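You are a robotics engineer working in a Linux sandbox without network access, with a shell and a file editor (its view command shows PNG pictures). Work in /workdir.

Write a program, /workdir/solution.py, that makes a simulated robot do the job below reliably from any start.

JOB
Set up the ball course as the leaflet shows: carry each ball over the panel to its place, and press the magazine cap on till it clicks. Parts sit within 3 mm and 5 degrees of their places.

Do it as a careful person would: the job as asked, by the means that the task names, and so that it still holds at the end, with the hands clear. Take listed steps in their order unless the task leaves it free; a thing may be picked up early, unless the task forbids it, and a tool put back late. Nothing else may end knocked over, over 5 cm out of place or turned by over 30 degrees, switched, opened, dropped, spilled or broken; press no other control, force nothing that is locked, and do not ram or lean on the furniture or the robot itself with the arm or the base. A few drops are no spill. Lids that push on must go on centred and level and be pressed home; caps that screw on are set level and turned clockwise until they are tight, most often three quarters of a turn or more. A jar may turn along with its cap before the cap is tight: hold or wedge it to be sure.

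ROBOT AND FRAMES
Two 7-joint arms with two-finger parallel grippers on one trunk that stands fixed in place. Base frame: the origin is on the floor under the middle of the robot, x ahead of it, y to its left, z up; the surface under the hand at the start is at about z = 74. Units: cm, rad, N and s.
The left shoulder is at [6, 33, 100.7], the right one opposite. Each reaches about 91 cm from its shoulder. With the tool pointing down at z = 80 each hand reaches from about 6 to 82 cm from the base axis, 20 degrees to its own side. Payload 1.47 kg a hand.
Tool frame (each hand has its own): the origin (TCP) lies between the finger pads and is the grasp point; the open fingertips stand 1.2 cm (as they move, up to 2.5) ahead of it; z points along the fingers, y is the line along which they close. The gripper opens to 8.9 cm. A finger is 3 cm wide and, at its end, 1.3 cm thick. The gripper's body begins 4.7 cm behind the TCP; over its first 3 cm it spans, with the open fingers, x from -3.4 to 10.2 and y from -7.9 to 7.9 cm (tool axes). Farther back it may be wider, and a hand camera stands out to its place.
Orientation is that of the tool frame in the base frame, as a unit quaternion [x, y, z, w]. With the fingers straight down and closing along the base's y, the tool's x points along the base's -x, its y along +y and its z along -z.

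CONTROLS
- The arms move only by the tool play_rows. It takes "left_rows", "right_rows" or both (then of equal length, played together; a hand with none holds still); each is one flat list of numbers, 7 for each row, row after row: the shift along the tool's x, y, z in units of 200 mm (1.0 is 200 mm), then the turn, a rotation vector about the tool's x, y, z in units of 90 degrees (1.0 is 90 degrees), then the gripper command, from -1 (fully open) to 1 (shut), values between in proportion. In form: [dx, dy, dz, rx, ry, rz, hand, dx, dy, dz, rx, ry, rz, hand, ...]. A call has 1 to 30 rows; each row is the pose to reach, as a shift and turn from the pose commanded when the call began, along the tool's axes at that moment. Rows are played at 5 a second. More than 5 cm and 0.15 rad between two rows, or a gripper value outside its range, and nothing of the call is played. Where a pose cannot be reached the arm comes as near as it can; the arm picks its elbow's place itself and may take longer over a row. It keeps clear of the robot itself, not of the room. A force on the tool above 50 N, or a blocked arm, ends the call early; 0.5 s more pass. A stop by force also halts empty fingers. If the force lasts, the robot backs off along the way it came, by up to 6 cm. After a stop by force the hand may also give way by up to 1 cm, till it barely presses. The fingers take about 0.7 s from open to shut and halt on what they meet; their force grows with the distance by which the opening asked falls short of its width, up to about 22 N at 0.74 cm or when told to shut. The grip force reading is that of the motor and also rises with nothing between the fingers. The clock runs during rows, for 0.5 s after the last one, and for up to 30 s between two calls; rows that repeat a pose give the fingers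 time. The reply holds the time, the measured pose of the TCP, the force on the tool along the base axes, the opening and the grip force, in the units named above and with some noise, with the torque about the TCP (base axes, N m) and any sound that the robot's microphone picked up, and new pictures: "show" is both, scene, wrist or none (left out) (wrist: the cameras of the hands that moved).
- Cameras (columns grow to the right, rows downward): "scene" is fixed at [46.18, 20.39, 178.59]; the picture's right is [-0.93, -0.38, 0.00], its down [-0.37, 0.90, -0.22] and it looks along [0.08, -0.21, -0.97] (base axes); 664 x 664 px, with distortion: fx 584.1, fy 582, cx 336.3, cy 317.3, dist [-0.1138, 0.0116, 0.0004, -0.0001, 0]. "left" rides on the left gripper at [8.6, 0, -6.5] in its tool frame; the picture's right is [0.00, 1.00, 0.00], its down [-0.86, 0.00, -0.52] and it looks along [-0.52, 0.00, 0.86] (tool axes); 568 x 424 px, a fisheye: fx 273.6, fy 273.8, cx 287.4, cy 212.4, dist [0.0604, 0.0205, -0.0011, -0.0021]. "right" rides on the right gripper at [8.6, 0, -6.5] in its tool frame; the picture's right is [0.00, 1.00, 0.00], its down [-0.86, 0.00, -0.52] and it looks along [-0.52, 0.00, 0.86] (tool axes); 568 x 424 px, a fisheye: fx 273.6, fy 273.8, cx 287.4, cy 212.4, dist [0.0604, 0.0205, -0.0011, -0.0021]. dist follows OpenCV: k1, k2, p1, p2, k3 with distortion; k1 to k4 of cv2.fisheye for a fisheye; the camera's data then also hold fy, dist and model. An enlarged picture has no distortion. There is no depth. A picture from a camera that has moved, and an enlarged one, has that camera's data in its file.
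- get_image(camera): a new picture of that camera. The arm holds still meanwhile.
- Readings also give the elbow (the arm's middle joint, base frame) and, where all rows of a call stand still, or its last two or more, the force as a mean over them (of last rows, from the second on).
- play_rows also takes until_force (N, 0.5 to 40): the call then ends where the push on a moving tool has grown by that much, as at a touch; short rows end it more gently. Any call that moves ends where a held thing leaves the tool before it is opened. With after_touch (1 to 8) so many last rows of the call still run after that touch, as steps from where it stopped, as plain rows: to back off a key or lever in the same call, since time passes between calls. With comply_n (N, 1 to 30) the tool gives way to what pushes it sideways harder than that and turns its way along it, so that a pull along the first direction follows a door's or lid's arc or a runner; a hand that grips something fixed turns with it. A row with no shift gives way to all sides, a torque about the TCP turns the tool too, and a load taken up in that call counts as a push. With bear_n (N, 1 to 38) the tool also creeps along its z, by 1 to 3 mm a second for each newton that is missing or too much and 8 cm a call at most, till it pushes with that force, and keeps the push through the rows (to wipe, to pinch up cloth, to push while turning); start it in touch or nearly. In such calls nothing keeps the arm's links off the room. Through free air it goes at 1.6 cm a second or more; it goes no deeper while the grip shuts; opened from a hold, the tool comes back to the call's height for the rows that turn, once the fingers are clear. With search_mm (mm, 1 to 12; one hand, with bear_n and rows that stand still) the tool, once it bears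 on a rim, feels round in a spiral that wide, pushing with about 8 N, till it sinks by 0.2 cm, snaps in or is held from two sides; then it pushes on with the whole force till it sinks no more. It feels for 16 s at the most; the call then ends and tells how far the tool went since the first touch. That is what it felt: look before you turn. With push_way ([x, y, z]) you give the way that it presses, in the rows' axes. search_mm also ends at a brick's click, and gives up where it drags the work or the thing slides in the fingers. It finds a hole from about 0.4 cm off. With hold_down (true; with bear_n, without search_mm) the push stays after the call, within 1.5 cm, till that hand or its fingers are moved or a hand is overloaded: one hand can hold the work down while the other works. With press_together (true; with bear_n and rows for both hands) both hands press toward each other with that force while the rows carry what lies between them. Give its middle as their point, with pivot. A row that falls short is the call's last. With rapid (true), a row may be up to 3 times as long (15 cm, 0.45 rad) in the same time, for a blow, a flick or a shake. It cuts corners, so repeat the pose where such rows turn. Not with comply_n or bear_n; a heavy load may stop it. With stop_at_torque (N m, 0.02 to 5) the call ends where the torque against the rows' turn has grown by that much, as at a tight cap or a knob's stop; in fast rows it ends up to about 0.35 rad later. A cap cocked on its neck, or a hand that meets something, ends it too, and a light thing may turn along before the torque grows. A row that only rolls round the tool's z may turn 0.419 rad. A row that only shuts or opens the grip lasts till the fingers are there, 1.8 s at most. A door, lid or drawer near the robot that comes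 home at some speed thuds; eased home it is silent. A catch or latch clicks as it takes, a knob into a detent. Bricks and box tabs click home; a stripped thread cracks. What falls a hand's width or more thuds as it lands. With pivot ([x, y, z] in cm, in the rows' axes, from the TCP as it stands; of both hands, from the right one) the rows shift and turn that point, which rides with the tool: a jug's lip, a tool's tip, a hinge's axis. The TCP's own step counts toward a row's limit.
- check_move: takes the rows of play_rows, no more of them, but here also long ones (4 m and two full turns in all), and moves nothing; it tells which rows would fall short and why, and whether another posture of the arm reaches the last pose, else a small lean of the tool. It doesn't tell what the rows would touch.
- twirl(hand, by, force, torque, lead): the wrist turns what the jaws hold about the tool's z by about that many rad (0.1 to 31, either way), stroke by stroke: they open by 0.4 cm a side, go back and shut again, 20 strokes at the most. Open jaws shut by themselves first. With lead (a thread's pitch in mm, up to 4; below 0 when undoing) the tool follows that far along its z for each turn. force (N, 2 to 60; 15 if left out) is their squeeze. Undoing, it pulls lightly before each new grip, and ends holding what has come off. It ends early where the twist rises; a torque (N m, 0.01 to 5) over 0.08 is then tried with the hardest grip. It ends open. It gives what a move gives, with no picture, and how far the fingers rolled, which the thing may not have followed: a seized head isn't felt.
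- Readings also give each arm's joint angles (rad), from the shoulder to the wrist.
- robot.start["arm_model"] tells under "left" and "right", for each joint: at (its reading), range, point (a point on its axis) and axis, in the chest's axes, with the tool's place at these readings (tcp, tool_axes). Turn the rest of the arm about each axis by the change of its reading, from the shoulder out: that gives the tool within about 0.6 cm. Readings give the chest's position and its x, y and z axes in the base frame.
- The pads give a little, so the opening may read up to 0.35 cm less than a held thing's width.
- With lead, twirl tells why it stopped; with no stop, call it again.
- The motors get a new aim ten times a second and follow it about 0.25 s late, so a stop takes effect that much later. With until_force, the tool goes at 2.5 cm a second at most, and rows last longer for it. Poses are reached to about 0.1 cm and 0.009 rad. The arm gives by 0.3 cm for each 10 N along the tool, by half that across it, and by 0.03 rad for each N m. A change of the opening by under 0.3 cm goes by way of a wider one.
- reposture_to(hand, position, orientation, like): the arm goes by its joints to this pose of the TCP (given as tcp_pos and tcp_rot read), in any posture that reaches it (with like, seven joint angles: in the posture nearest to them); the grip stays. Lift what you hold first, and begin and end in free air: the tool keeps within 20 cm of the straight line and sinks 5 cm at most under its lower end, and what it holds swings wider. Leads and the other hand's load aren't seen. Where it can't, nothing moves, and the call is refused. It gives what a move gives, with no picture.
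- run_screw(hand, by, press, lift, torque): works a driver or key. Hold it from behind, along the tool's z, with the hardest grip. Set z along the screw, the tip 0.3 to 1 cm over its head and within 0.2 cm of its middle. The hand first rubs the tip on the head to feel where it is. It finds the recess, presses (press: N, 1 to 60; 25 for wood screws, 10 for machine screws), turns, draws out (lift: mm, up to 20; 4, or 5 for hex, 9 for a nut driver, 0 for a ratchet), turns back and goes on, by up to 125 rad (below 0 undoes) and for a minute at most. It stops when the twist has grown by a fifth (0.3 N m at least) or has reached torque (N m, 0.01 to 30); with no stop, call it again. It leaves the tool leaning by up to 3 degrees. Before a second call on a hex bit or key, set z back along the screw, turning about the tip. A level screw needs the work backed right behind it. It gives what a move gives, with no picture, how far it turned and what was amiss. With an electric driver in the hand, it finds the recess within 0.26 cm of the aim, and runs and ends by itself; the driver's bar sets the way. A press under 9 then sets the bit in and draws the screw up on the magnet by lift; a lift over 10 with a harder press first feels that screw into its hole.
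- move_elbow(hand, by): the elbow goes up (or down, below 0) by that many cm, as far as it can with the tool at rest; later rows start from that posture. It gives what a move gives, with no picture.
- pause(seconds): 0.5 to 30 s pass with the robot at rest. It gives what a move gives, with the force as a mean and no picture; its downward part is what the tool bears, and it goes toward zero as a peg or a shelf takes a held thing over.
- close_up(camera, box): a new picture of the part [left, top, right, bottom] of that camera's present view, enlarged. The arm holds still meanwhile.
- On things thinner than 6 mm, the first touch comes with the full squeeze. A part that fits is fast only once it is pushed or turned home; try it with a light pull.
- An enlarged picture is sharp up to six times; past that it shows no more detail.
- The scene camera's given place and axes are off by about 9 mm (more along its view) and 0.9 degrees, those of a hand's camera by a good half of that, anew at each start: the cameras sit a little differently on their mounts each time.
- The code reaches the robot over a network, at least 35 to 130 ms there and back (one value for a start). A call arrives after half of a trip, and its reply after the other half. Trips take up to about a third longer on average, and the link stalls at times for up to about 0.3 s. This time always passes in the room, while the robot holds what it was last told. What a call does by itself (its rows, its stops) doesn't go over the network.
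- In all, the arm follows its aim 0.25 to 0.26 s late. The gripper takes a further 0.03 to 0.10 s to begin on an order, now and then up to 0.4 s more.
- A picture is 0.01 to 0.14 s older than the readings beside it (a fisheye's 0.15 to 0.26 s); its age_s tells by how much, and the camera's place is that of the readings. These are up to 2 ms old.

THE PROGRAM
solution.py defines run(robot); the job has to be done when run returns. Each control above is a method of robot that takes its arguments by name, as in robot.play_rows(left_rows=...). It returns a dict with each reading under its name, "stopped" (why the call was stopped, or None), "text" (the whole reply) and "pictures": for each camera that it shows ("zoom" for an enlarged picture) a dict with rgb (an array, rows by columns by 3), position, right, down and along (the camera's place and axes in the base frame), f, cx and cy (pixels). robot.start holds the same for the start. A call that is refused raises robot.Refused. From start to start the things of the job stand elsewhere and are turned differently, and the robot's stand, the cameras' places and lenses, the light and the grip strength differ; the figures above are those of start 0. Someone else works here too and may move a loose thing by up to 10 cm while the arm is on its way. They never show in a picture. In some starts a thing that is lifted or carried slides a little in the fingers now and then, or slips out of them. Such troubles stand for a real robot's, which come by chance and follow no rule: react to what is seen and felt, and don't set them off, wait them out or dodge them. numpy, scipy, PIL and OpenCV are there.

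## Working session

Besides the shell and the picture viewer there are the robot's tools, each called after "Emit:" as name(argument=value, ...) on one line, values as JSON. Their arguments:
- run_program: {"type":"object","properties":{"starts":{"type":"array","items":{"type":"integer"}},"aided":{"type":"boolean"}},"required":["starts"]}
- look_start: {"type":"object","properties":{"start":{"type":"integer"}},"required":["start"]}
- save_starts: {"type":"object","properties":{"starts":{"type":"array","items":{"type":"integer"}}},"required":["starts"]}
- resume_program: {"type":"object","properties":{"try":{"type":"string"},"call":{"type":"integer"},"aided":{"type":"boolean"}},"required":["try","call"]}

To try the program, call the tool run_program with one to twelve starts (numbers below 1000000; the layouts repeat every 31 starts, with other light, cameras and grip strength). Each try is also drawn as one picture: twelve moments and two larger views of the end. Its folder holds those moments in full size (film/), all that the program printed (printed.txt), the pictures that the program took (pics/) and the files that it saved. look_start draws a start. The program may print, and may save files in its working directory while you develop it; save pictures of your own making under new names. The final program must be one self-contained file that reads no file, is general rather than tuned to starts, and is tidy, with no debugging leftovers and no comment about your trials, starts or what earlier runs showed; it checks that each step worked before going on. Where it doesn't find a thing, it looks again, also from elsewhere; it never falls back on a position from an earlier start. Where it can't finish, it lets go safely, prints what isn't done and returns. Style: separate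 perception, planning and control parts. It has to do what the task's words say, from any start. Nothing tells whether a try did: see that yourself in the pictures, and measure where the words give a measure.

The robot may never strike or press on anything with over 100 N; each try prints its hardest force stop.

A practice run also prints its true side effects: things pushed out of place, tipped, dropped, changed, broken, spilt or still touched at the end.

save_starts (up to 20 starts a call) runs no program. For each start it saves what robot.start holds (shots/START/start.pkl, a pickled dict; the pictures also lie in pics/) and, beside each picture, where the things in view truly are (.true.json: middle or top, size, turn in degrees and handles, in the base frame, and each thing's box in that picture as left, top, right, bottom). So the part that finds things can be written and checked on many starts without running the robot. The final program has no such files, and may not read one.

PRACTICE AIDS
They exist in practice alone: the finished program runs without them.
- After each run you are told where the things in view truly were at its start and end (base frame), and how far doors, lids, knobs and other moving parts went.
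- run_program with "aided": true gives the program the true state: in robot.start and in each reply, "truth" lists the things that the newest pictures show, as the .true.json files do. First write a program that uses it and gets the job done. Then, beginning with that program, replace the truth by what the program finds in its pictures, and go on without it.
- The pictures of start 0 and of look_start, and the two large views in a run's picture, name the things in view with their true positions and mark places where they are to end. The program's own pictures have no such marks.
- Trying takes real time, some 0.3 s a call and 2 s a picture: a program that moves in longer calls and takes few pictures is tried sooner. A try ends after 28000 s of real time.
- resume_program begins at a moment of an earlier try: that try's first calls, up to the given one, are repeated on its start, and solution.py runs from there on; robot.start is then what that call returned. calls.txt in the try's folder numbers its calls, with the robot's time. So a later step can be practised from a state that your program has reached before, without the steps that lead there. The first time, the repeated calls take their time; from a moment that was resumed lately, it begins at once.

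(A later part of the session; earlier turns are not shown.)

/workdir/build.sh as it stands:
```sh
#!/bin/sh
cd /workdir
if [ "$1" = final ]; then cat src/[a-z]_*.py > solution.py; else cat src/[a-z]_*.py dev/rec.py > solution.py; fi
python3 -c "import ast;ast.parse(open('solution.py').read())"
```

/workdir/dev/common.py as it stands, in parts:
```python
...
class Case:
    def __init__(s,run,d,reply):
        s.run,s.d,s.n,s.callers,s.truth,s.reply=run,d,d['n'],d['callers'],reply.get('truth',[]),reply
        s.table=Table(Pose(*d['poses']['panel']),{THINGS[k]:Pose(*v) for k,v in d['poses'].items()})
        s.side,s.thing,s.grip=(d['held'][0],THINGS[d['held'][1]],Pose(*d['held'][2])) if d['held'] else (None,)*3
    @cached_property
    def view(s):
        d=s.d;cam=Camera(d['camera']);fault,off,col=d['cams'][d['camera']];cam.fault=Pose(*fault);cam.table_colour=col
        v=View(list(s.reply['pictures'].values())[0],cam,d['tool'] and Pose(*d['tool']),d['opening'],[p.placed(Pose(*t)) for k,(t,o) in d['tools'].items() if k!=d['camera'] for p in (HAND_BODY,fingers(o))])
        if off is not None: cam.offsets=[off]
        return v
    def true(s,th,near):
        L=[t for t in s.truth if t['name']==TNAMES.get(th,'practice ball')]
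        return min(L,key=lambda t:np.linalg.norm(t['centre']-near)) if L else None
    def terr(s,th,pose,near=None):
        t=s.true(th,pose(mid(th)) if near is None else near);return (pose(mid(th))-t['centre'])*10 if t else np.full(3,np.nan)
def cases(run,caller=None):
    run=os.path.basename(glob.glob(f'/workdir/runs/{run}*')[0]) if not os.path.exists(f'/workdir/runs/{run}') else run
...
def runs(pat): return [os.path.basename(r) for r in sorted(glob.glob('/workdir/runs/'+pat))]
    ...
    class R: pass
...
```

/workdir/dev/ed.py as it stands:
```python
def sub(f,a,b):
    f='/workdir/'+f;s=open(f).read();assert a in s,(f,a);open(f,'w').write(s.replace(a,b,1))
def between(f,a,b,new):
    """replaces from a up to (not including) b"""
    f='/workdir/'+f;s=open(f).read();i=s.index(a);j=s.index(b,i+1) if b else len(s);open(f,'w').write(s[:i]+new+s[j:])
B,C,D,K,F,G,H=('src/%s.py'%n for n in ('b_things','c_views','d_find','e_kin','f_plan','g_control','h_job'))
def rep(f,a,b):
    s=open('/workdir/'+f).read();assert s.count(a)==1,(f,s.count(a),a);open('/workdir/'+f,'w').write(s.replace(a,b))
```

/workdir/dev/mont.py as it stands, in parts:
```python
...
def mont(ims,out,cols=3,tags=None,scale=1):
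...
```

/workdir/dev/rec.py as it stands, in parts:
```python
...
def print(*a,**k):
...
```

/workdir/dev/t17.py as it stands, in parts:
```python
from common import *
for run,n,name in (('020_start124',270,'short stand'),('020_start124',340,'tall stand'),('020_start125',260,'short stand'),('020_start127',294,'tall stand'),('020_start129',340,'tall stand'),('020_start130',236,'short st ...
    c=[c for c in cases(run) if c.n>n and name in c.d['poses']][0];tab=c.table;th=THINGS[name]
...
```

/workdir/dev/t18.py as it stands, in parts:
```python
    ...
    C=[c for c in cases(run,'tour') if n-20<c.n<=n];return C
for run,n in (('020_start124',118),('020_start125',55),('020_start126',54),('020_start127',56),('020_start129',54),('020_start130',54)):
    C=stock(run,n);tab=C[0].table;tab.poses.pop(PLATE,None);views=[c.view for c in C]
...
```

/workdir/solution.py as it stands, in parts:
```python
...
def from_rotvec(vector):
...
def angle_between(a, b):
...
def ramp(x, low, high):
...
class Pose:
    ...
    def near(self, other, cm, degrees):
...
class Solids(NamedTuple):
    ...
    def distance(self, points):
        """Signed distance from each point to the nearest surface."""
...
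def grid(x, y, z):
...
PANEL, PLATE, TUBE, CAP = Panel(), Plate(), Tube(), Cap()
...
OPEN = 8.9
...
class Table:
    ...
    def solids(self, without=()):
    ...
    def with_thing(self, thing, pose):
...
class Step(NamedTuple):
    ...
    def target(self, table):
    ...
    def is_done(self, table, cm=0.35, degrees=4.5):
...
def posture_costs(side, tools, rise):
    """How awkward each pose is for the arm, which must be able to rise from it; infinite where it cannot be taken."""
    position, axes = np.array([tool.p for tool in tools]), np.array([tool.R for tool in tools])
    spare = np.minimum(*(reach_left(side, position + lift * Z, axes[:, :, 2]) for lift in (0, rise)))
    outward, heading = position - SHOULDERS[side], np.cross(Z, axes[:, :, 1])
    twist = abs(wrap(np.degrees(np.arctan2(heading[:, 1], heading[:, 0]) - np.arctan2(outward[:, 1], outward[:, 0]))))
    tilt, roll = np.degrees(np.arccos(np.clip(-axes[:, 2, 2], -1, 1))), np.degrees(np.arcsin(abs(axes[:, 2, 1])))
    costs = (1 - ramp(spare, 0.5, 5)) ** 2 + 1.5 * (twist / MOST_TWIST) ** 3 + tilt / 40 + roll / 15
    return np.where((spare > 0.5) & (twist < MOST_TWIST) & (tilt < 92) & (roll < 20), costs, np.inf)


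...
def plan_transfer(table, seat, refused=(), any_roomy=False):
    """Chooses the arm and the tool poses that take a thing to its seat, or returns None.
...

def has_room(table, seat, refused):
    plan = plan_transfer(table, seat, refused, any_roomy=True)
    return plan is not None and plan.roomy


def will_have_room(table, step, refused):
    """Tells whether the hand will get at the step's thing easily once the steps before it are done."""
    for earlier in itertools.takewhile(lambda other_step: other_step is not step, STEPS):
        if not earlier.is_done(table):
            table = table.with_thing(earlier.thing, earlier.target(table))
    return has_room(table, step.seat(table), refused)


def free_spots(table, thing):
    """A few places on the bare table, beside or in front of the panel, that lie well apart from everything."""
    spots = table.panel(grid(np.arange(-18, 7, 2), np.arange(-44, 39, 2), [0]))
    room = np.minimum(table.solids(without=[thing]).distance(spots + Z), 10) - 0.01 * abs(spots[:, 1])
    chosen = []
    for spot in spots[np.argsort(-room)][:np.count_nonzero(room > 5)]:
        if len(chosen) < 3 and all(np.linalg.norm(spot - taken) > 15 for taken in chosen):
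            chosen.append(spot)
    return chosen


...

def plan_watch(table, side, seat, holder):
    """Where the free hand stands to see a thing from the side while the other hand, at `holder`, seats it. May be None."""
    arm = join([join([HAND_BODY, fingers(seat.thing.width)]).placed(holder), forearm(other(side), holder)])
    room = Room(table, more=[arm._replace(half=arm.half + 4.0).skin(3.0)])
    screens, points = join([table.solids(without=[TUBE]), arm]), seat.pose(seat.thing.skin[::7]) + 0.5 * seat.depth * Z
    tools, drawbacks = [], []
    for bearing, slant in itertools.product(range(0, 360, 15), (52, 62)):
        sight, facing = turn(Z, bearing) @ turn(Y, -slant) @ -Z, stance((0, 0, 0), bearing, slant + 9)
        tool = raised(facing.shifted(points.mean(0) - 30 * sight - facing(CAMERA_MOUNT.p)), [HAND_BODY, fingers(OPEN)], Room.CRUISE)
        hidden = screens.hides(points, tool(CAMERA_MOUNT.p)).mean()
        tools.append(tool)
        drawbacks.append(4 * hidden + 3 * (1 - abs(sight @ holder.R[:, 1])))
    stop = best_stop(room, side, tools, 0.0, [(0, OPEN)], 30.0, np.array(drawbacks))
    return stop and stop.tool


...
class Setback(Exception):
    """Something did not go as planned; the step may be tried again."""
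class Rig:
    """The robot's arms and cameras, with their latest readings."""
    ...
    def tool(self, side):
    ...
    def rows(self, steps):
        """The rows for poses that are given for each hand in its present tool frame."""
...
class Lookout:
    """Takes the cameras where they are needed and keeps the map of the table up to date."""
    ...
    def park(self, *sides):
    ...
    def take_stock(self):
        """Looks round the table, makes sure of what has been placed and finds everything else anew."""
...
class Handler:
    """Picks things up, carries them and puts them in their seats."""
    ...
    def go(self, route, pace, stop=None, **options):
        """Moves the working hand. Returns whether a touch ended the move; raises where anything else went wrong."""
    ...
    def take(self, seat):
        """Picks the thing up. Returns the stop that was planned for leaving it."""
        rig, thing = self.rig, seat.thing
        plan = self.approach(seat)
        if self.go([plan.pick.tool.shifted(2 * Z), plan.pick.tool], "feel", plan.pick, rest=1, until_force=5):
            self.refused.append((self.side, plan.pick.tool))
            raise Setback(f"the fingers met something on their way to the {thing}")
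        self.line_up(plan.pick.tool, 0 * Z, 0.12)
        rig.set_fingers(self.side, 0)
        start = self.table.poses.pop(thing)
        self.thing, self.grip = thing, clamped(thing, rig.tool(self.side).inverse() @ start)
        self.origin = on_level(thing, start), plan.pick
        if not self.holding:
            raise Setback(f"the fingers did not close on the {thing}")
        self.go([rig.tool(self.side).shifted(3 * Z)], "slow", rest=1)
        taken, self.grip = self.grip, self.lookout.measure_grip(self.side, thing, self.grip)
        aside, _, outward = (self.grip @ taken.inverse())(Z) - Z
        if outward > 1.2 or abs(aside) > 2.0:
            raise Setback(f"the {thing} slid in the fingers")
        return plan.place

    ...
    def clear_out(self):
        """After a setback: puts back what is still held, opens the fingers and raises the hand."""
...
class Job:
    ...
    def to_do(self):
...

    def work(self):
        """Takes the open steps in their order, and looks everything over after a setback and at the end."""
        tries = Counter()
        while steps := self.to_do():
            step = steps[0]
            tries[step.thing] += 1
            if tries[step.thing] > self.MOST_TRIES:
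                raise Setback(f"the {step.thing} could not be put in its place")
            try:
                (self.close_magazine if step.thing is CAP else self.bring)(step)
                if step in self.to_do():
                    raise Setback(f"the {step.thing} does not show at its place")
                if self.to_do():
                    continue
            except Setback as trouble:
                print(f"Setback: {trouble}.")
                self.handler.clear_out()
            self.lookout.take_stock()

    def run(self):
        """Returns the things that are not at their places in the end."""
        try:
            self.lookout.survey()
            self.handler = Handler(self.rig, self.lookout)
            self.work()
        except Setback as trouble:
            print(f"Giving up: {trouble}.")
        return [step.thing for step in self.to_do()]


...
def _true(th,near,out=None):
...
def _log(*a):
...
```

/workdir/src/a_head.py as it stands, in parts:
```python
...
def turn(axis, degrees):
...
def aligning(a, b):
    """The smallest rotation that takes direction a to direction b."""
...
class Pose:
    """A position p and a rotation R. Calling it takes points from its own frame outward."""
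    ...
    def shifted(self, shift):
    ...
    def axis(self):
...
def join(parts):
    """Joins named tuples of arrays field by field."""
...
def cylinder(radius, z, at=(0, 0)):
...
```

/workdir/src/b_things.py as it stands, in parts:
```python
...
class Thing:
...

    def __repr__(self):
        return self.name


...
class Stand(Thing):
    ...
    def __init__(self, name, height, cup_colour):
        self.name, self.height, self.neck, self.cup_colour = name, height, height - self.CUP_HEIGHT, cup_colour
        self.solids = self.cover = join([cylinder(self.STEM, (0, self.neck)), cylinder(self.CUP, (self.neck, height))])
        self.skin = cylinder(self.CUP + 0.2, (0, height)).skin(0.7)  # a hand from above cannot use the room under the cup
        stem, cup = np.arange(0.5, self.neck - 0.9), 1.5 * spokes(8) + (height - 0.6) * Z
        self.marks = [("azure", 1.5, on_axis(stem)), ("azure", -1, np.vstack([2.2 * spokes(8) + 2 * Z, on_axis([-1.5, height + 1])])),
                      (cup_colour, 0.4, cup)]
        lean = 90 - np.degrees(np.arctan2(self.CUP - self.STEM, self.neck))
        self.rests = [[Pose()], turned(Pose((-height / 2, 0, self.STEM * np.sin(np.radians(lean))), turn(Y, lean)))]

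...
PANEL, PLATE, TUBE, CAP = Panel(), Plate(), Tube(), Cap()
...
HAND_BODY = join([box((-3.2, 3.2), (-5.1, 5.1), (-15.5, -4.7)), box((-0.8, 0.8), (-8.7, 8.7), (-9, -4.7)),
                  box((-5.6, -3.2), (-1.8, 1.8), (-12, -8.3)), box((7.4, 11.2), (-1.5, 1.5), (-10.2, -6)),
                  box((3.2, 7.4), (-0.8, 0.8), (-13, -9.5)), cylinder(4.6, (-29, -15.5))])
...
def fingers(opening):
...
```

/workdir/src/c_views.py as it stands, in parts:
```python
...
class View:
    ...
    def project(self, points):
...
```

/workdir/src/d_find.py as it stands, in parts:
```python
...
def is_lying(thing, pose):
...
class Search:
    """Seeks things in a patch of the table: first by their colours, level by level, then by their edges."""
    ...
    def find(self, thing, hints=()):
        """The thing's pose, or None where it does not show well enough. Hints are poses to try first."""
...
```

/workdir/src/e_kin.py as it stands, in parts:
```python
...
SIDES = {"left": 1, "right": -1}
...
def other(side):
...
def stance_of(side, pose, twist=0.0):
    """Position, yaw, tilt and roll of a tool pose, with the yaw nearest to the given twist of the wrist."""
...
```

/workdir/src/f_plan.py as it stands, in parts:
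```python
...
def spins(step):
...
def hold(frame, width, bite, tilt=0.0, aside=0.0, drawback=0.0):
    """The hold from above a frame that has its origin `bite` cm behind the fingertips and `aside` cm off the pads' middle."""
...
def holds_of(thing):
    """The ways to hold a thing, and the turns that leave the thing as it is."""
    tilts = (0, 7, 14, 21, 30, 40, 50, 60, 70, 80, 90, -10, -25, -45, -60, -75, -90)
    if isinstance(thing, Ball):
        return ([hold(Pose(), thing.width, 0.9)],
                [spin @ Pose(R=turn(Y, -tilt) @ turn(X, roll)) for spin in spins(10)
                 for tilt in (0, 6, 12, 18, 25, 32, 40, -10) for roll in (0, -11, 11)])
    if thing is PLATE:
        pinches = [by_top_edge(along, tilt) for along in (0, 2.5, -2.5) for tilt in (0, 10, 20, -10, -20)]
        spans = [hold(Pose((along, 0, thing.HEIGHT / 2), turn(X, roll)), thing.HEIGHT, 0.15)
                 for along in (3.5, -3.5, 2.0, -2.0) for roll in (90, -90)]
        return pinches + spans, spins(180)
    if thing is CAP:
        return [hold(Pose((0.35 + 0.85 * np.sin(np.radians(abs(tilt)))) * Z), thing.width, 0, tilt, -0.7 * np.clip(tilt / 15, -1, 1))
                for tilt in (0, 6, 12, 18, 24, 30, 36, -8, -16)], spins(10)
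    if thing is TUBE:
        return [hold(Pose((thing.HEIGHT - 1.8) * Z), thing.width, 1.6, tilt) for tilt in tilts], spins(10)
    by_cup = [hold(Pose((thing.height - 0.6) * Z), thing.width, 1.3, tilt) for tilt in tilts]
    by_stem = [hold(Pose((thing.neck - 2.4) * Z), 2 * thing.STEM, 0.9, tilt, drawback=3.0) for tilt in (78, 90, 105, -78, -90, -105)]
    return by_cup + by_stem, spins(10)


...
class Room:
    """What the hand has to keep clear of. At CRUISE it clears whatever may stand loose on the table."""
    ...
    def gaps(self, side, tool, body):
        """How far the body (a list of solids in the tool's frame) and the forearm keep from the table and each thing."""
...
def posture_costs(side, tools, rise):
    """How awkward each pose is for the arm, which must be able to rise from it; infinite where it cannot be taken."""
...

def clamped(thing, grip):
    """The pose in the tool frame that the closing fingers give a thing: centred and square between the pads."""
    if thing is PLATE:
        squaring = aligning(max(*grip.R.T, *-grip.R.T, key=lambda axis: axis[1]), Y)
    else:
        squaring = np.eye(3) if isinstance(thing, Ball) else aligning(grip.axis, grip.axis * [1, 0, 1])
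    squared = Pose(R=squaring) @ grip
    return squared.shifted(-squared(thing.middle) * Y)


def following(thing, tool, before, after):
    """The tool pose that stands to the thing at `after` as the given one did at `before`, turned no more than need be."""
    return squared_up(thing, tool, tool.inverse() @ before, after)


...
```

```bash
cd /workdir/dev; cat > _e.py <<'E'
from ed import *
rep(F,'''    by_stem = [hold(Pose((thing.neck - 2.4) * Z), 2 * thing.STEM, 0.9, tilt, drawback=3.0) for tilt in (78, 90, 105, -78, -90, -105)]
    return by_cup + by_stem, spins(10)
''','''    by_rim = [hold(Pose(thing.handle, turn(X, roll)), thing.CUP_HEIGHT, -0.95, drawback=3.0) for roll in (90, -90)]
    return by_cup + by_rim, spins(10)
''')
rep(F,'hold(Pose((thing.height - 0.6) * Z), thing.width, 1.3, tilt)','hold(Pose(thing.handle), thing.width, 1.3, tilt)')
rep(F,'for along in (3.5, -3.5, 2.0, -2.0)','for along in (3.2, -3.2, 4.6, -4.6, 1.8, -1.8)')
between(F,'def clamped','def following','''def clamped(thing, grip):
    """The pose in the tool frame that the closing fingers give a thing: centred and square between the pads."""
    if not isinstance(thing, Ball):
        normal = grip.R[:, 1] if thing is PLATE and abs(grip.R[1, 1]) > 0.7 else grip.axis
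        grip = Pose(R=aligning(normal, normal * (Y if abs(normal[1]) > 0.7 else X + Z))) @ grip
    return grip.shifted(-grip(thing.handle) * Y)


''')
rep(B,'''    def __repr__''','''    @cached_property
    def handle(self):
        """The point that closing fingers take between them."""
        return self.middle

    def __repr__''')
rep(B,'''        self.solids = self.cover = join([cylinder(self.STEM''','''        self.handle = (height - self.CUP_HEIGHT / 2) * Z
        self.solids = self.cover = join([cylinder(self.STEM''')
E
python3 _e.py; python3 t17.py | sed 's/np.float64//g; s/array//g'; cat > _a.py <<'E'
from common import *
for run,n in (('020_start126',54),('020_start127',56)):
    C=[c for c in cases(run,'tour') if n-20<c.n<=n];tab=C[0].table;tab.poses.pop(PLATE,None);views=[c.view for c in C]
    P=tab.poses[PLATE]=Search(tab,views,tab.panel.p[:2]+(-5,5),(20,20)).find(PLATE)
    room=Room(tab,PLATE);names=[t.name for t in tab.poses if t is not PLATE]+['table']
    for h in holds_of(PLATE)[0][15:]:
        for s in spins(180):
            T=P@s@h.tool
            if T.axis[2]<0:
                g=room.gaps('left',T,[HAND_BODY,fingers(8.9)]);print(run,stance_of('left',T).round(),[posture_costs(sd,[T],4)[0].round(1) for sd in SIDES],{n:round(x,2) for n,x in zip(names,g) if x<.6})
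E
python3 _a.py| sed 's/np.float64//g'
```

```text
020_start124 short stand [57.52  7.48 77.77] [ 0.97 -0.12  0.23] direct None 1.6
    clear short stand [68.12 30.02 74.76] [0.97 0.   0.23] ('left', (7.9), (0.71), ([ 63.,   6.,  82., -97., -20.,  13.]), ([ 73.,  30.,  80., -90.,  -0.,  13.])) 8.0
    then ('left', (2.1), (2.0), ([74., 30., 77.,  0.,  3.,  0.]), ([ 60., -11.,  84., -10.,  80.,  -0.]))
020_start124 tall stand [70.62 24.76 74.78] [ 0.77 -0.62  0.14] direct None 0.4
    clear tall stand [71.52 30.02 73.99] [0. 0. 1.] ('left', (5.9), (0.77), ([ 78.,  18.,  77., -38.,   8.,  10.]), ([70., 30., 84.,  0., 90.,  0.])) 0.7
    then ('left', (1.5), (2.0), ([71., 30., 85., -0., 30.,  0.]), ([ 69., -11.,  89., -30.,  30.,  -0.]))
020_start125 short stand [ 60.46 -10.35  77.77] [-0.86  0.47  0.23] direct None 2.8
    no clearing 88.3
020_start127 tall stand [46.43 19.67 74.78] [-0.15 -0.98  0.14] direct None 2.6
    clear tall stand [32.11 -0.97 74.78] [0.99 0.   0.14] ('right', (5.5), (0.91), ([44., 10., 79., -9., 20., -8.]), ([42., -1., 80., 90., -0., -8.])) 17.9
    then ('right', (2.6), (1.22), ([ 42.,  -1.,  77.,  -0., -12.,   0.]), ([59., -6., 88., 30., 70., -0.]))
020_start129 tall stand [ 69.59 -11.34  74.78] [ 0.18 -0.97  0.14] direct None 0.5
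    clear tall stand [40.14 29.03 74.77] [0.99 0.   0.14] ('right', (5.2), (2.0), ([ 70., -21.,  79.,  10.,  20.,  -8.]), ([50., 28., 79., 90., 20., -8.])) 3.7
    then ('left', (2.1), (1.91), ([ 50.,  29.,  77.,   0., -12.,   0.]), ([ 59., -15.,  88., -30.,  70.,  -0.]))
020_start130 short stand [58.86 -4.4  74.77] [ 0.92 -0.33  0.23] direct ('left', (2.6), (0.69), ([ 64.,  -6.,  77., -20.,  13.,  -0.]), ([ 45., -11.,  84., -10.,  90.,  -0.])) 0.3
    no clearing 0.7
020_start126 [41. 18. 76. 96. -2. -8.] [(2.1), (0.8)] {'parts rack': (0.06), 'table': (0.22)}
020_start126 [ 41.  11.  76. -84.   2.   8.] [(0.8), (inf)] {'parts rack': (-0.34), 'table': (0.6)}
020_start126 [41. 11. 76. 96. -2. -8.] [(inf), (0.8)] {'parts rack': (-0.34), 'table': (0.6)}
020_start126 [ 41.  18.  76. -84.   2.   8.] [(0.9), (inf)] {'parts rack': (0.06), 'table': (0.22)}
020_start126 [40. 19. 76. 96. -2. -8.] [(2.0), (0.8)] {'table': (0.13)}
020_start126 [ 41.  10.  76. -84.   2.   8.] [(0.8), (inf)] {'parts rack': (-0.27)}
020_start126 [41. 10. 76. 96. -2. -8.] [(inf), (0.8)] {'parts rack': (-0.27)}
020_start126 [ 40.  19.  76. -84.   2.   8.] [(0.9), (inf)] {'table': (0.13)}
020_start126 [41. 16. 76. 96. -2. -8.] [(2.1), (0.8)] {'parts rack': (-0.08), 'table': (0.3)}
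020_start126 [ 41.  13.  76. -84.   2.   8.] [(0.8), (inf)] {'parts rack': (-0.34), 'table': (0.52)}
020_start126 [41. 13. 76. 96. -2. -8.] [(inf), (0.8)] {'parts rack': (-0.34), 'table': (0.52)}
020_start126 [ 41.  16.  76. -84.   2.   8.] [(0.9), (inf)] {'parts rack': (-0.08), 'table': (0.3)}
020_start127 [  55.    6.   80. -136.    1.  -21.] [(inf), (inf)] {'panel': (0.15)}
020_start127 [60. 10. 80. 44. -1. 21.] [(inf), (inf)] {'panel': (-0.27)}
020_start127 [  60.   10.   80. -136.    1.  -21.] [(inf), (inf)] {'panel': (-0.27)}
020_start127 [55.  6. 80. 44. -1. 21.] [(inf), (inf)] {'panel': (0.15)}
020_start127 [  54.    5.   80. -136.    1.  -21.] [(inf), (inf)] {'panel': (0.17)}
020_start127 [61. 11. 80. 44. -1. 21.] [(inf), (inf)] {'panel': (0.0)}
020_start127 [  61.   11.   80. -136.    1.  -21.] [(inf), (inf)] {'panel': (0.0)}
020_start127 [54.  5. 80. 44. -1. 21.] [(inf), (inf)] {'panel': (0.17)}
020_start127 [  56.    7.   80. -136.    1.  -21.] [(inf), (inf)] {'panel': (0.0)}
020_start127 [59.  9. 80. 44. -1. 21.] [(inf), (inf)] {'panel': (-0.64)}
020_start127 [  59.    9.   80. -136.    1.  -21.] [(inf), (inf)] {'panel': (-0.64)}
020_start127 [56.  7. 80. 44. -1. 21.] [(inf), (inf)] {'panel': (0.0)}/workdir/src/f_plan.py:181: RuntimeWarning: invalid value encountered in arcsin
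  tilt, roll = np.degrees(np.arccos(np.clip(-axes[:, 2, 2], -1, 1))), np.degrees(np.arcsin(abs(axes[:, 2, 1])))
```

```bash
cd /workdir/dev; cat > _e.py <<'E'
from ed import *
between(F,'def free_spots','def plan_watch','''def free_spots(table, thing, radius):
    """A few places on the bare table, beside or in front of the panel, that lie that far from everything else."""
    spots = table.panel(grid(np.arange(radius - 23, 7, 2), np.arange(-44, 39, 2), [0]))
    room = np.minimum(table.solids(without=[thing]).distance(spots + Z), 10) - 0.01 * abs(spots[:, 1])
    chosen = []
    for spot in spots[np.argsort(-room)][:np.count_nonzero(room > radius)]:
        if len(chosen) < 3 and all(np.linalg.norm(spot - taken) > 15 for taken in chosen):
            chosen.append(spot)
    return chosen


def stopovers(table, thing, refused):
    """Seats on the bare table that a hand can take the thing to: upright, or if it lies, also lying another way round."""
    lying = is_lying(thing, table.poses[thing])
    poses = [thing.rests[0][0].shifted(spot) for spot in free_spots(table, thing, 5)]
    poses += [rest.shifted(spot) for spot in free_spots(table, thing, 8) for rest in thing.rests[-1][::6] if lying]
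    for seat in (on_level(thing, pose) for pose in poses):
        plan = plan_transfer(table, seat, refused, any_roomy=True)
        if plan and (plan.roomy or lying):
            yield seat


def plan_clearing(table, refused):
    """A seat on the bare table for a thing that would be hard to get at when its turn comes, or that is in another's way."""
    steps = [step for step in STEPS if step.thing in table.poses and not step.is_done(table, 2.0, 20)]
    for number, step in enumerate(steps):
        if will_have_room(table, step, refused):
            continue
        for mover in steps[number:]:
            if mover.thing is not PLATE and table.poses[mover.thing].near(table.poses[step.thing], 14, 360):
                for seat in stopovers(table, mover.thing, refused):
                    after = table.with_thing(mover.thing, seat.pose)
                    if all(will_have_room(after, helped, refused) for helped in (step, mover)):
                        return seat
    return None


''')
between(F,'def has_room','def free_spots','''def will_have_room(table, step, refused):
    """Tells whether the hand will get at the step's thing easily once the steps before it are done."""
    for earlier in itertools.takewhile(lambda other_step: other_step is not step, STEPS):
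        if not earlier.is_done(table):
            table = table.with_thing(earlier.thing, earlier.target(table))
    plan = plan_transfer(table, step.seat(table), refused, any_roomy=True)
    return plan is not None and plan.roomy


''')
rep(F,'np.degrees(np.arccos(np.clip(-axes[:, 2, 2], -1, 1))), np.degrees(np.arcsin(abs(axes[:, 2, 1])))','np.degrees(np.arccos(np.clip(-axes[:, 2, 2], -1, 1))), np.degrees(np.arcsin(ramp(abs(axes[:, 2, 1]), 0, 1)))')
rep(F,'(roll < 20)','(roll < 25)')
rep(F,'''thing.HEIGHT, 0.15)
                 for along in (3.2, -3.2, 4.6, -4.6, 1.8, -1.8) for roll in (90, -90)]''','''thing.HEIGHT, bite, drawback=3 - 20 * bite)
                 for along in (3.2, -3.2, 4.6, -4.6, 1.8, -1.8) for roll in (90, -90) for bite in (0.15, 0.0)]''')
rep(H,'''        if self.go([plan.pick.tool.shifted(2 * Z), plan.pick.tool], "feel", plan.pick, rest=1, until_force=5):
''','''        touched = self.go([plan.pick.tool.shifted(2 * Z), plan.pick.tool], "feel", plan.pick, rest=1, until_force=5)
        if touched and not rig.tool(self.side).near(plan.pick.tool, 0.25, 4):
''')
between(H,'    def work(self)','    def run(self)','''    def take_step(self, step):
        (self.close_magazine if step.thing is CAP else self.bring)(step)
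        if step in self.to_do():
            raise Setback(f"the {step.thing} does not show at its place")

    def work(self):
        """Takes the open steps in their order, and looks everything over after a setback and at the end."""
        tries = Counter()
        while steps := self.to_do():
            step = steps[0]
            tries[step.thing] += 1
            if tries[step.thing] > self.MOST_TRIES:
                raise Setback(f"the {step.thing} could not be put in its place")
            try:
                self.take_step(step)
                if self.to_do():
                    continue
            except Setback as trouble:
                print(f"Setback: {trouble}.")
                with suppress(Setback):
                    self.handler.clear_out()
            with suppress(Setback):
                self.lookout.take_stock()

''')
E
python3 _e.py; grep -n 'def stance_of' -A6 ../src/e_kin.py | head -3; python3 t17.py | sed 's/np.float64//g; s/array//g' | grep -A2 125; cat > drop.py <<'E'

# ---- practice harness: lets each thing go once, early in its carry ----
STEPS=tuple(s for s in STEPS if s.thing in _ONLY)
_D={'armed':None,'done':set()}
_carry=Handler.carry
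def _c(self,seat,stop,*a,**k):
    if self.thing not in _D['done'] and self.thing in _DROP and any(s.thing is self.thing and np.allclose(s.seat(self.table).pose.p,seat.pose.p) for s in STEPS if s.carrier in self.table.poses):
        _D['done'].add(self.thing);self.lookout.park(other(self.side));_D['armed']=self
    _carry(self,seat,stop,*a,**k)
Handler.carry=_c
_play=Rig.play
def _p(self,steps,**o):
    h=_D['armed']
    if not h: return _play(self,steps,**o)
    _D['armed']=None;rows=self.rows(steps);r=np.reshape(rows[h.side+'_rows'],(-1,7))
    k=min(len(r)-1,int(np.random.default_rng(int(abs(self.tool(h.side).p[0])*1e4)).uniform(*_ROWS)))
    r[k:,6]=1-2*(h.width+_GAPE)/OPEN;r=r[:k+5];rows[h.side+'_rows']=r.ravel().tolist()
    self.asked_opening[h.side]=h.width+_GAPE
    _log('>> DROP',h.thing,'row',k,'from',(self.tool(h.side)@Pose(r[k,:3]*20,from_rotvec(r[k,3:6]*np.pi/2))@h.grip)(h.thing.middle).round())
    _D['watch']=h.thing
    self.readings.update(self.robot.play_rows(**rows));return {'stopped':'dropped'}
Rig.play=_p
_stock=Lookout.take_stock
def _s(self):
    _stock(self);th=_D.pop('watch',None)
    if th:
        p=self.table.poses.get(th);t=_true(th,p(th.middle) if p else self.table.panel.p)
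        _log('>> LANDED',th,t and (t['centre'],t['tilt']),'found',p and (p(th.middle).round(1),round(angle_between(p.axis,Z))))
Lookout.take_stock=_s
_work=Job.work
def _w(self):
    global STEPS
    while True:
        try: return _work(self)
        except Setback as e:
            th=self.to_do()[0].thing;print('SKIP',th)
            STEPS=tuple(s for s in STEPS if s.thing is not th and s.carrier is not th)
Job.work=_w;Job.MOST_TRIES=3
E
cd ..; ./build.sh; echo "_ONLY=_DROP=(PLATE,);_ROWS=(6,12);_GAPE=2.0" >> solution.py; cat dev/drop.py >> solution.py
```

```text
22:def stance_of(side, pose, twist=0.0):
23-    """Position, yaw, tilt and roll of a tool pose, with the yaw nearest to the given twist of the wrist."""
24-    yaw, roll, pitch = Rotation.from_matrix(pose.R @ DOWNWARD).as_euler("ZXY", degrees=True)
020_start125 short stand [ 60.46 -10.35  77.77] [-0.86  0.47  0.23] direct None 3.2
    clear short stand [ 55.09 -48.99  74.78] [0.97 0.   0.23] ('right', (7.9), (0.09), ([55., -9., 82., 61., 20., 13.]), ([ 60., -49.,  80., -90.,  -0.,  13.])) 35.3
    then ('right', (2.1), (1.95), ([ 61., -49.,  77.,   0.,   3.,   0.]), ([ 51., -16.,  84.,  20.,  80.,  -0.]))
```

Emit:
run_program(starts=[131,132,133,134,135,136,137,138], aided=true)

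```text
start 131: the program ran to its end; ended at 200 s after 92 calls; force stops 0; side effects: none; picture: runs/021_start131/film.png
truly, at the start (base frame, cm): magazine tube middle [66.3, -4.3, 80.1], turned 176.0 degrees; tall ball stand middle [43.7, 33.8, 79.4], turned -93.0 degrees; short ball stand middle [38.3, -10.5, 77.4], turned 5.0 degrees; hurdle plate middle [41.1, 3.4, 79.0], turned -94.0 degrees; practice ball middle [36.9, -22.8, 75.9], turned 6.0 degrees; practice ball middle [50.3, -43.2, 75.9], turned -155.0 degrees; practice ball middle [67.0, -27.5, 75.9], turned -133.0 degrees; practice ball middle [41.8, -46.6, 75.9], turned -158.0 degrees; practice ball middle [45.0, -18.5, 75.9], turned 144.0 degrees; magazine cap middle [64.6, 14.9, 74.9], turned 64.0 degrees; ball rack middle [51.5, -33.5, 74.5], turned -90.0 degrees; parts rack middle [41.5, 10.4, 75.3], turned -94.0 degrees; ring binder middle [77.5, -62.0, 89.9], turned -90.0 degrees; leaflet middle [86.2, -5.5, 87.3], turned -93.0 degrees
truly, at the end (base frame, cm): magazine tube middle [66.3, -4.3, 80.1], turned 176.0 degrees; tall ball stand middle [43.7, 33.8, 79.4], turned -93.0 degrees; short ball stand middle [38.3, -10.5, 77.4], turned 5.0 degrees; hurdle plate middle [43.3, 2.3, 76.0], turned -92.0 degrees; practice ball middle [36.9, -22.8, 75.9], turned 6.0 degrees; practice ball middle [50.3, -43.2, 75.9], turned -155.0 degrees; practice ball middle [67.0, -27.5, 75.9], turned -133.0 degrees; practice ball middle [41.8, -46.6, 75.9], turned -158.0 degrees; practice ball middle [45.0, -18.5, 75.9], turned 144.0 degrees; magazine cap middle [64.6, 14.9, 74.9], turned 64.0 degrees; ball rack middle [51.5, -33.5, 74.5], turned -90.0 degrees
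Setback: the hurdle plate slipped out of the fingers.
Setback: no hand can take the hurdle plate to its place.
Setback: no hand can take the hurdle plate to its place.
SKIP hurdle plate
The ball course is set up.
real 654 cpu 179

start 132: the program ran to its end; ended at 331 s after 188 calls; force stops 0; side effects: none; picture: runs/021_start132/film.png
truly, at the start (base frame, cm): magazine tube middle [61.1, 23.4, 80.1], turned 141.0 degrees; tall ball stand middle [33.8, 4.0, 79.4], turned -39.0 degrees; short ball stand middle [45.9, 6.5, 77.4], turned -176.0 degrees; hurdle plate middle [39.0, 3.0, 79.0], turned -90.0 degrees; practice ball middle [41.9, -17.5, 75.9], turned -174.0 degrees; practice ball middle [62.5, -30.2, 76.4], turned 120.0 degrees; practice ball middle [51.9, -49.8, 75.9], turned -100.0 degrees; practice ball middle [43.2, -8.7, 75.9], turned 84.0 degrees; practice ball middle [69.7, -16.3, 75.9], turned -140.0 degrees; magazine cap middle [69.4, 6.1, 74.9], turned 118.0 degrees; parts rack middle [39.0, 10.0, 75.3], turned -90.0 degrees; ball rack middle [52.3, -32.8, 74.5], turned -92.0 degrees
truly, at the end (base frame, cm): magazine tube middle [61.1, 23.4, 80.1], turned 141.0 degrees; tall ball stand middle [33.8, 4.0, 79.4], turned -39.0 degrees; short ball stand middle [45.9, 6.5, 77.4], turned -176.0 degrees; hurdle plate middle [37.9, -10.8, 80.0], turned 140.0 degrees; practice ball middle [41.9, -17.5, 75.9], turned -174.0 degrees; practice ball middle [62.5, -30.2, 76.4], turned 120.0 degrees; practice ball middle [51.9, -49.8, 75.9], turned -100.0 degrees; practice ball middle [43.2, -8.7, 75.9], turned 84.0 degrees; practice ball middle [69.7, -16.3, 75.9], turned -140.0 degrees; magazine cap middle [69.4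, 6.1, 74.9], turned 118.0 degrees; ball rack middle [52.3, -32.8, 74.5], turned -92.0 degrees
Setback: the hurdle plate slipped out of the fingers.
Setback: the hurdle plate did not go in.
Setback: the hurdle plate was not found.
SKIP hurdle plate
The ball course is set up.
real 827 cpu 182

start 133: the program ran to its end; ended at 177 s after 92 calls; force stops 0; side effects: none; picture: runs/021_start133/film.png
truly, at the start (base frame, cm): magazine tube middle [55.9, 25.0, 80.1], turned 135.0 degrees; tall ball stand middle [47.2, 18.5, 79.4], turned 96.0 degrees; short ball stand middle [65.8, 36.7, 77.4], turned -57.0 degrees; hurdle plate middle [37.2, 8.4, 79.0], turned -90.0 degrees; practice ball middle [63.4, -38.4, 75.9], turned 139.0 degrees; practice ball middle [69.2, -6.0, 75.9], turned -139.0 degrees; practice ball middle [41.8, -10.8, 75.9], turned 61.0 degrees; practice ball middle [71.1, -26.7, 75.9], turned -114.0 degrees; practice ball middle [31.9, -3.3, 75.9], turned -158.0 degrees; magazine cap middle [47.3, 32.9, 74.9], turned 165.0 degrees; parts rack middle [37.2, 15.4, 75.3], turned -90.0 degrees; ball rack middle [51.5, -28.5, 74.5], turned -90.0 degrees
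truly, at the end (base frame, cm): magazine tube middle [55.9, 25.0, 80.1], turned 135.0 degrees; tall ball stand middle [47.2, 18.5, 79.4], turned 96.0 degrees; short ball stand middle [65.8, 36.7, 77.4], turned -57.0 degrees; hurdle plate middle [44.3, 7.1, 75.9], turned -90.0 degrees; practice ball middle [63.4, -38.4, 75.9], turned 139.0 degrees; practice ball middle [69.2, -6.0, 75.9], turned -139.0 degrees; practice ball middle [41.8, -10.8, 75.9], turned 61.0 degrees; practice ball middle [71.1, -26.7, 75.9], turned -114.0 degrees; practice ball middle [31.9, -3.3, 75.9], turned -158.0 degrees; magazine cap middle [47.3, 32.9, 74.9], turned 165.0 degrees
Setback: the hurdle plate slipped out of the fingers.
Setback: no hand can take the hurdle plate to its place.
Setback: no hand can take the hurdle plate to its place.
SKIP hurdle plate
The ball course is set up.
real 462 cpu 98

start 134: the program ran to its end; ended at 197 s after 93 calls; force stops 0; side effects: none; picture: runs/021_start134/film.png
truly, at the start (base frame, cm): magazine tube middle [72.0, 34.8, 80.1], turned 31.0 degrees; tall ball stand middle [49.1, 7.8, 79.4], turned -16.0 degrees; short ball stand middle [47.5, -8.0, 77.4], turned 130.0 degrees; hurdle plate middle [41.0, 7.9, 79.0], turned -98.0 degrees; practice ball middle [62.3, -34.6, 75.9], turned -136.0 degrees; practice ball middle [37.6, -3.1, 75.9], turned 37.0 degrees; practice ball middle [41.3, -18.8, 75.9], turned -46.0 degrees; practice ball middle [62.2, -14.4, 75.9], turned -17.0 degrees; practice ball middle [69.3, -26.2, 75.9], turned -71.0 degrees; magazine cap middle [52.6, 36.6, 74.9], turned 168.0 degrees; parts rack middle [42.0, 14.9, 75.3], turned -98.0 degrees; ball rack middle [56.5, -23.5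, 74.5], turned -90.0 degrees; leaflet middle [83.4, 4.2, 87.3], turned -89.0 degrees
truly, at the end (base frame, cm): magazine tube middle [72.0, 34.8, 80.1], turned 31.0 degrees; tall ball stand middle [44.8, 7.7, 76.6], turned -22.0 degrees; short ball stand middle [47.5, -8.0, 77.4], turned 130.0 degrees; hurdle plate middle [45.3, -1.3, 74.7], turned -128.0 degrees; practice ball middle [62.3, -34.6, 75.9], turned -136.0 degrees; practice ball middle [16.9, -3.9, 6.5], turned -2.0 degrees; practice ball middle [41.3, -18.8, 75.9], turned -46.0 degrees; practice ball middle [62.2, -14.4, 75.9], turned -17.0 degrees; practice ball middle [69.3, -26.2, 75.9], turned -71.0 degrees; magazine cap middle [52.6, 36.6, 74.9], turned 168.0 degrees
Setback: the hurdle plate slipped out of the fingers.
Setback: no hand can take the hurdle plate to its place.
Setback: no hand can take the hurdle plate to its place.
SKIP hurdle plate
The ball course is set up.
real 632 cpu 168

start 135: the program ran to its end; ended at 195 s after 93 calls; force stops 0; side effects: bc hurdle on the floor; picture: runs/021_start135/film.png
truly, at the start (base frame, cm): magazine tube middle [70.8, 35.3, 80.1], turned -38.0 degrees; tall ball stand middle [56.0, 1.9, 79.4], turned -118.0 degrees; short ball stand middle [57.8, 30.3, 77.4], turned -93.0 degrees; hurdle plate middle [49.5, 22.3, 79.0], turned -89.0 degrees; practice ball middle [45.2, -25.4, 75.9], turned -117.0 degrees; practice ball middle [65.0, -34.8, 75.9], turned 55.0 degrees; practice ball middle [45.4, -15.8, 75.9], turned 82.0 degrees; practice ball middle [75.0, -18.5, 75.9], turned -96.0 degrees; practice ball middle [44.8, 2.8, 75.9], turned 26.0 degrees; magazine cap middle [69.5, 44.1, 74.9], turned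 50.0 degrees; ball rack middle [61.5, -18.5, 74.5], turned -90.0 degrees; parts rack middle [49.3, 29.3, 75.3], turned -89.0 degrees
truly, at the end (base frame, cm): magazine tube middle [70.8, 35.3, 80.1], turned -38.0 degrees; tall ball stand middle [56.0, 1.9, 79.4], turned -118.0 degrees; short ball stand middle [57.8, 30.3, 77.4], turned -93.0 degrees; hurdle plate middle [23.7, -1.0, 0.3], turned -25.0 degrees; practice ball middle [45.2, -25.4, 75.9], turned -117.0 degrees; practice ball middle [65.0, -34.8, 75.9], turned 55.0 degrees; practice ball middle [45.4, -15.8, 75.9], turned 82.0 degrees; practice ball middle [75.0, -18.5, 75.9], turned -96.0 degrees; practice ball middle [44.8, 2.8, 75.9], turned 26.0 degrees; magazine cap middle [69.5, 44.1, 74.9], turned 50.0 degrees; parts rack middle [49.3, 29.3, 75.3], turned -89.0 degrees
Setback: the hurdle plate slipped out of the fingers.
Setback: the hurdle plate was not found.
Setback: the hurdle plate was not found.
SKIP hurdle plate
The ball course is set up.
real 662 cpu 191

start 136: the program ran to its end; ended at 199 s after 101 calls; force stops 0; side effects: none; picture: runs/021_start136/film.png
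truly, at the start (base frame, cm): magazine tube middle [60.6, 40.4, 80.1], turned 102.0 degrees; tall ball stand middle [69.4, 11.6, 79.4], turned 93.0 degrees; short ball stand middle [54.7, 32.7, 77.4], turned -112.0 degrees; hurdle plate middle [44.3, 10.2, 79.0], turned -88.0 degrees; practice ball middle [65.0, -29.9, 76.4], turned -72.0 degrees; practice ball middle [40.2, -26.7, 75.9], turned -58.0 degrees; practice ball middle [40.6, -4.0, 75.9], turned 92.0 degrees; practice ball middle [50.3, -2.6, 75.9], turned 127.0 degrees; practice ball middle [48.6, -19.3, 75.9], turned 133.0 degrees; magazine cap middle [81.7, 21.4, 74.9], turned -155.0 degrees; parts rack middle [44.1, 17.2, 75.3], turned -88.0 degrees; ball rack middle [54.9, -31.6, 74.5], turned -91.0 degrees
truly, at the end (base frame, cm): magazine tube middle [60.6, 40.4, 80.1], turned 102.0 degrees; tall ball stand middle [69.4, 11.6, 79.4], turned 93.0 degrees; short ball stand middle [54.7, 32.7, 77.4], turned -112.0 degrees; hurdle plate middle [50.4, 11.1, 76.6], turned -90.0 degrees; practice ball middle [65.0, -29.9, 76.4], turned -72.0 degrees; practice ball middle [40.2, -26.7, 75.9], turned -58.0 degrees; practice ball middle [40.6, -4.0, 75.9], turned 92.0 degrees; practice ball middle [50.3, -2.6, 75.9], turned 127.0 degrees; practice ball middle [48.6, -19.3, 75.9], turned 133.0 degrees; magazine cap middle [81.7, 21.4, 74.9], turned -155.0 degrees
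Setback: the hurdle plate slipped out of the fingers.
Setback: the fingers met something on their way to the hurdle plate.
Setback: no hand can take the hurdle plate to its place.
SKIP hurdle plate
The ball course is set up.
real 566 cpu 121

start 137: the program ran to its end; ended at 184 s after 92 calls; force stops 0; side effects: none; picture: runs/021_start137/film.png
truly, at the start (base frame, cm): magazine tube middle [76.4, 7.8, 80.1], turned 104.0 degrees; tall ball stand middle [55.8, -23.1, 79.4], turned 100.0 degrees; short ball stand middle [58.5, 15.8, 77.4], turned -35.0 degrees; hurdle plate middle [50.1, -0.7, 79.0], turned -84.0 degrees; practice ball middle [77.8, -32.2, 75.9], turned 60.0 degrees; practice ball middle [45.6, -35.7, 75.9], turned 12.0 degrees; practice ball middle [45.9, -27.7, 75.9], turned -110.0 degrees; practice ball middle [63.7, -49.8, 75.9], turned -108.0 degrees; practice ball middle [46.2, -12.0, 75.9], turned -76.0 degrees; magazine cap middle [76.2, 19.8, 74.9], turned 128.0 degrees; ball rack middle [61.5, -38.5, 74.5], turned -90.0 degrees
truly, at the end (base frame, cm): magazine tube middle [76.4, 7.8, 80.1], turned 104.0 degrees; tall ball stand middle [56.2, -23.2, 79.4], turned 98.0 degrees; short ball stand middle [58.5, 15.8, 77.4], turned -35.0 degrees; hurdle plate middle [51.3, -21.5, 74.3], turned 71.0 degrees; practice ball middle [77.8, -32.2, 75.9], turned 60.0 degrees; practice ball middle [45.7, -35.8, 75.9], turned 14.0 degrees; practice ball middle [43.9, -32.5, 75.9], turned 69.0 degrees; practice ball middle [63.7, -49.8, 75.9], turned -108.0 degrees; practice ball middle [46.2, -12.0, 75.9], turned -76.0 degrees; magazine cap middle [76.2, 19.8, 74.9], turned 128.0 degrees
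Setback: the hurdle plate slipped out of the fingers.
Setback: no hand can take the hurdle plate to its place.
Setback: no hand can take the hurdle plate to its place.
SKIP hurdle plate
The ball course is set up.
real 457 cpu 104

start 138: the program ran to its end; ended at 193 s after 92 calls; force stops 0; side effects: none; picture: runs/021_start138/film.png
truly, at the start (base frame, cm): magazine tube middle [71.7, 15.5, 80.1], turned -25.0 degrees; tall ball stand middle [51.3, -2.3, 79.4], turned 178.0 degrees; short ball stand middle [53.7, 29.2, 77.4], turned -149.0 degrees; hurdle plate middle [40.9, 9.2, 79.0], turned -93.0 degrees; practice ball middle [47.1, -9.8, 75.9], turned -130.0 degrees; practice ball middle [70.7, 4.4, 75.9], turned 59.0 degrees; practice ball middle [61.5, -37.6, 75.9], turned -29.0 degrees; practice ball middle [40.9, -20.2, 75.9], turned -108.0 degrees; practice ball middle [44.6, -3.1, 75.9], turned -159.0 degrees; magazine cap middle [62.5, 36.5, 74.9], turned -142.0 degrees; ball rack middle [56.5, -23.5, 74.5], turned -90.0 degrees; parts rack middle [41.2, 16.2, 75.3], turned -93.0 degrees
truly, at the end (base frame, cm): magazine tube middle [71.7, 15.5, 80.1], turned -25.0 degrees; tall ball stand middle [45.8, -6.2, 75.5], turned -27.0 degrees; short ball stand middle [53.7, 29.2, 77.4], turned -149.0 degrees; hurdle plate middle [48.0, 5.1, 74.3], turned -91.0 degrees; practice ball middle [14.7, -8.8, 6.5], turned -98.0 degrees; practice ball middle [70.7, 4.4, 75.9], turned 59.0 degrees; practice ball middle [61.5, -37.6, 75.9], turned -29.0 degrees; practice ball middle [40.9, -20.2, 75.9], turned -108.0 degrees; practice ball middle [44.6, -3.1, 75.9], turned -159.0 degrees; magazine cap middle [62.5,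 36.5, 74.9], turned -142.0 degrees
Setback: the hurdle plate slipped out of the fingers.
Setback: no hand can take the hurdle plate to its place.
Setback: no hand can take the hurdle plate to its place.
SKIP hurdle plate
The ball course is set up.
real 723 cpu 204
```

```bash
cd /workdir; grep -h '>> \(DROP\|LANDED\)' runs/021_*/dev.log | cut -c1-150; cd dev; cat > _a.py <<'E'
from common import *
ims=[]
for run in runs('021_*'):
    C=[c for c in cases(run,'tour')][:9];t=[x for x in (c.true(PLATE,np.zeros(3)) for c in C) if x]
    if not t: continue
    at=np.array(t[0]['centre']);v=max((c.view for c in C[4:8]),key=lambda v:-np.linalg.norm(v.project(at)-(284,150)))
    u=v.project(at).round().astype(int);P=cv2.copyMakeBorder(v.rgb,200,200,200,200,0);ims.append(cv2.resize(P[u[1]+90:u[1]+310,u[0]+90:u[0]+310],(380,380)))
mont(ims,'/workdir/v/a.png',4,None,1)
E
python3 _a.py; grep -v ' ex ' ../runs/021_start132/dev.log | sed -n 3,40p | cut -c1-160
```

```text
 34  67 >> DROP hurdle plate row 7 from [44.  1. 88.]
 54  94 >> LANDED hurdle plate ([43.3, 2.3, 76.0], 67) found (array([45.8,  2.3, 75.1]), 90)
 35  66 >> DROP hurdle plate row 11 from [47.  0. 87.]
 55  92 >> LANDED hurdle plate ([40.1, -8.3, 80.0], 90) found (array([38.7, -9.5, 78.3]), 0)
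 34  64 >> DROP hurdle plate row 7 from [41.  7. 88.]
 54  90 >> LANDED hurdle plate ([44.3, 7.1, 75.9], 67) found (array([44.3,  7.2, 76. ]), 66)
 35  65 >> DROP hurdle plate row 11 from [49.  7. 91.]
 55  94 >> LANDED hurdle plate ([45.3, -1.3, 74.7], 96) found (array([45.4, -1.3, 74.8]), 97)
 35  65 >> DROP hurdle plate row 10 from [56. 17. 88.]
 55  92 >> LANDED hurdle plate ([23.7, -1.0, 0.3], 90) found None
 34  64 >> DROP hurdle plate row 6 from [47.  9. 88.]
 54  90 >> LANDED hurdle plate ([50.5, 11.1, 76.6], 70) found (array([50.5, 11.1, 76.7]), 70)
 34  65 >> DROP hurdle plate row 10 from [56. -4. 88.]
 54  93 >> LANDED hurdle plate ([51.3, -21.5, 74.3], 90) found (array([ 51.3, -21.5,  74.3]), 90)
 34  63 >> DROP hurdle plate row 9 from [48.  8. 88.]
 54  91 >> LANDED hurdle plate ([48.0, 5.1, 74.3], 90) found (array([48.1,  5.1, 74.3]), 90)
 35  66 >> DROP hurdle plate row 11 from [47.  0. 87.]
 36  70 >> Setback: the hurdle plate slipped out of the fingers.
 55  92 >> LANDED hurdle plate ([40.1, -8.3, 80.0], 90) found (array([38.7, -9.5, 78.3]), 0)
 55  92 PLAN hurdle plate right 0.0 gap 1.05 [39. -9. 82. 48.  0. -0.] [56. -5. 85. -0.  0. -0.]
 66 128    TRUE slide hurdle plate [ 18.2  -0.2 -16.9] tilt 90 at [40.1, -8.1, 83.0] open 0.6
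 67 128   grip [-0.09 -0.    8.45] [-0.5 -0.   4.6] [  0. -18.  -0.] open 0.60
 68 133   watch [ 56.  18.  92. -90.  71.   0.]
 71 136   grip [-0.03 -0.    8.31] [ 0.6  0.  -1.4] [-0. 21.  0.] open 0.60
 74 147   over [0.4 0.5 4.2] F [ 0.2 -0.2 -1.5]
 75 149    call play_rows None stopped in row 10 (right hand): the force on the tool changed by as much as was asked; the
 77 149   grip [-0.05  0.    4.54] [ -0.2   0.  -37.7] [-0. -3. -0.] open 0.60
 77 149   over [ 0.1  0.4 34.6] F [-0.5 -1.3 -0.3]
 80 152   grip [-0.05  0.    4.57] [-0.   0.   0.4] [-0.  1.  0.] open 0.60
 83 156   grip [-0.05  0.    4.55] [ 0.  -0.  -0.2] [ 0. -0.  0.] open 0.60
 88 167    call play_rows None stopped in row 20 (right hand): the force on the tool changed by as much as was asked; the
 90 167   grip [-0.24  0.    4.5 ] [-1.9  0.  -0.5] [ -0. -64.  -0.] open 0.60
 90 167   over [-0.5  0.1 35.1] F [-1.7  0.5 -0.1]
 93 170   grip [-0.23  0.    4.49] [ 0.1 -0.  -0.1] [ 0. -0.  0.] open 0.60
 98 181    call play_rows None stopped in row 21 (right hand): the force on the tool changed by as much as was asked; the
 98 181    TRUE slide hurdle plate [-1.1  0.3  1.7] tilt 90 at [57.3, -5.0, 83.0] open 0.6
100 181   grip [-0.45  0.    4.42] [-2.2  0.  -0.7] [ -0. -73.  -0.] open 0.60
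100 181   over [ 0.  -0.2 35.1] F [-3.1  1.1 -0.6]
103 184   grip [-0.45 -0.    4.43] [-0. -0.  0.] [ 0. -1.  0.] open 0.60
106 188   grip [-0.44  0.    4.42] [ 0.1  0.  -0. ] [-0. -1. -0.] open 0.60
111 198    call play_rows None stopped in row 19 (right hand): the force on the tool changed by as much as was asked; the
113 198   grip [-0.57  0.    4.1 ] [-1.2  0.  -3.2] [ -0. -72.   0.] open 0.60
113 198   over [ 0.2 -0.7 37.1] F [-1.4 -0.6  0.9]
116 202   grip [-0.56  0.    4.08] [ 0.1 -0.  -0.3] [ 0.  6. -0.] open 0.60
121 212    call play_rows None stopped in row 18 (right hand): the force on the tool changed by as much as was asked; the
123 212   grip [-0.79  0.    4.23] [-2.3  0.   1.6] [ -0. -66.   0.] open 0.60
123 212   over [-0.1  0.7 34.9] F [-0.4 -0.8 -1.4]
126 215   grip [-0.8   0.    4.24] [-0.2 -0.   0. ] [ 0.  0. -0.] open 0.60
131 225    call play_rows None stopped in row 18 (right hand): the force on the tool changed by as much as was asked; the
133 225   grip [-0.77  0.    4.22] [ 0.3  0.  -0.2] [-0. -3. -0.] open 0.60
133 225   over [-1.9  0.4 36.1] F [-0.7 -0.9  0.2]
136 229   grip [-0.8   0.    4.21] [-0.2  0.  -0.1] [-0. -1. -0.] open 0.60
141 239    call play_rows None stopped in row 20 (right hand): the force on the tool changed by as much as was asked; the
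143 239   grip [-0.83  0.    4.21] [-0.3 -0.  -0. ] [  0. -18.   0.] open 0.60
```

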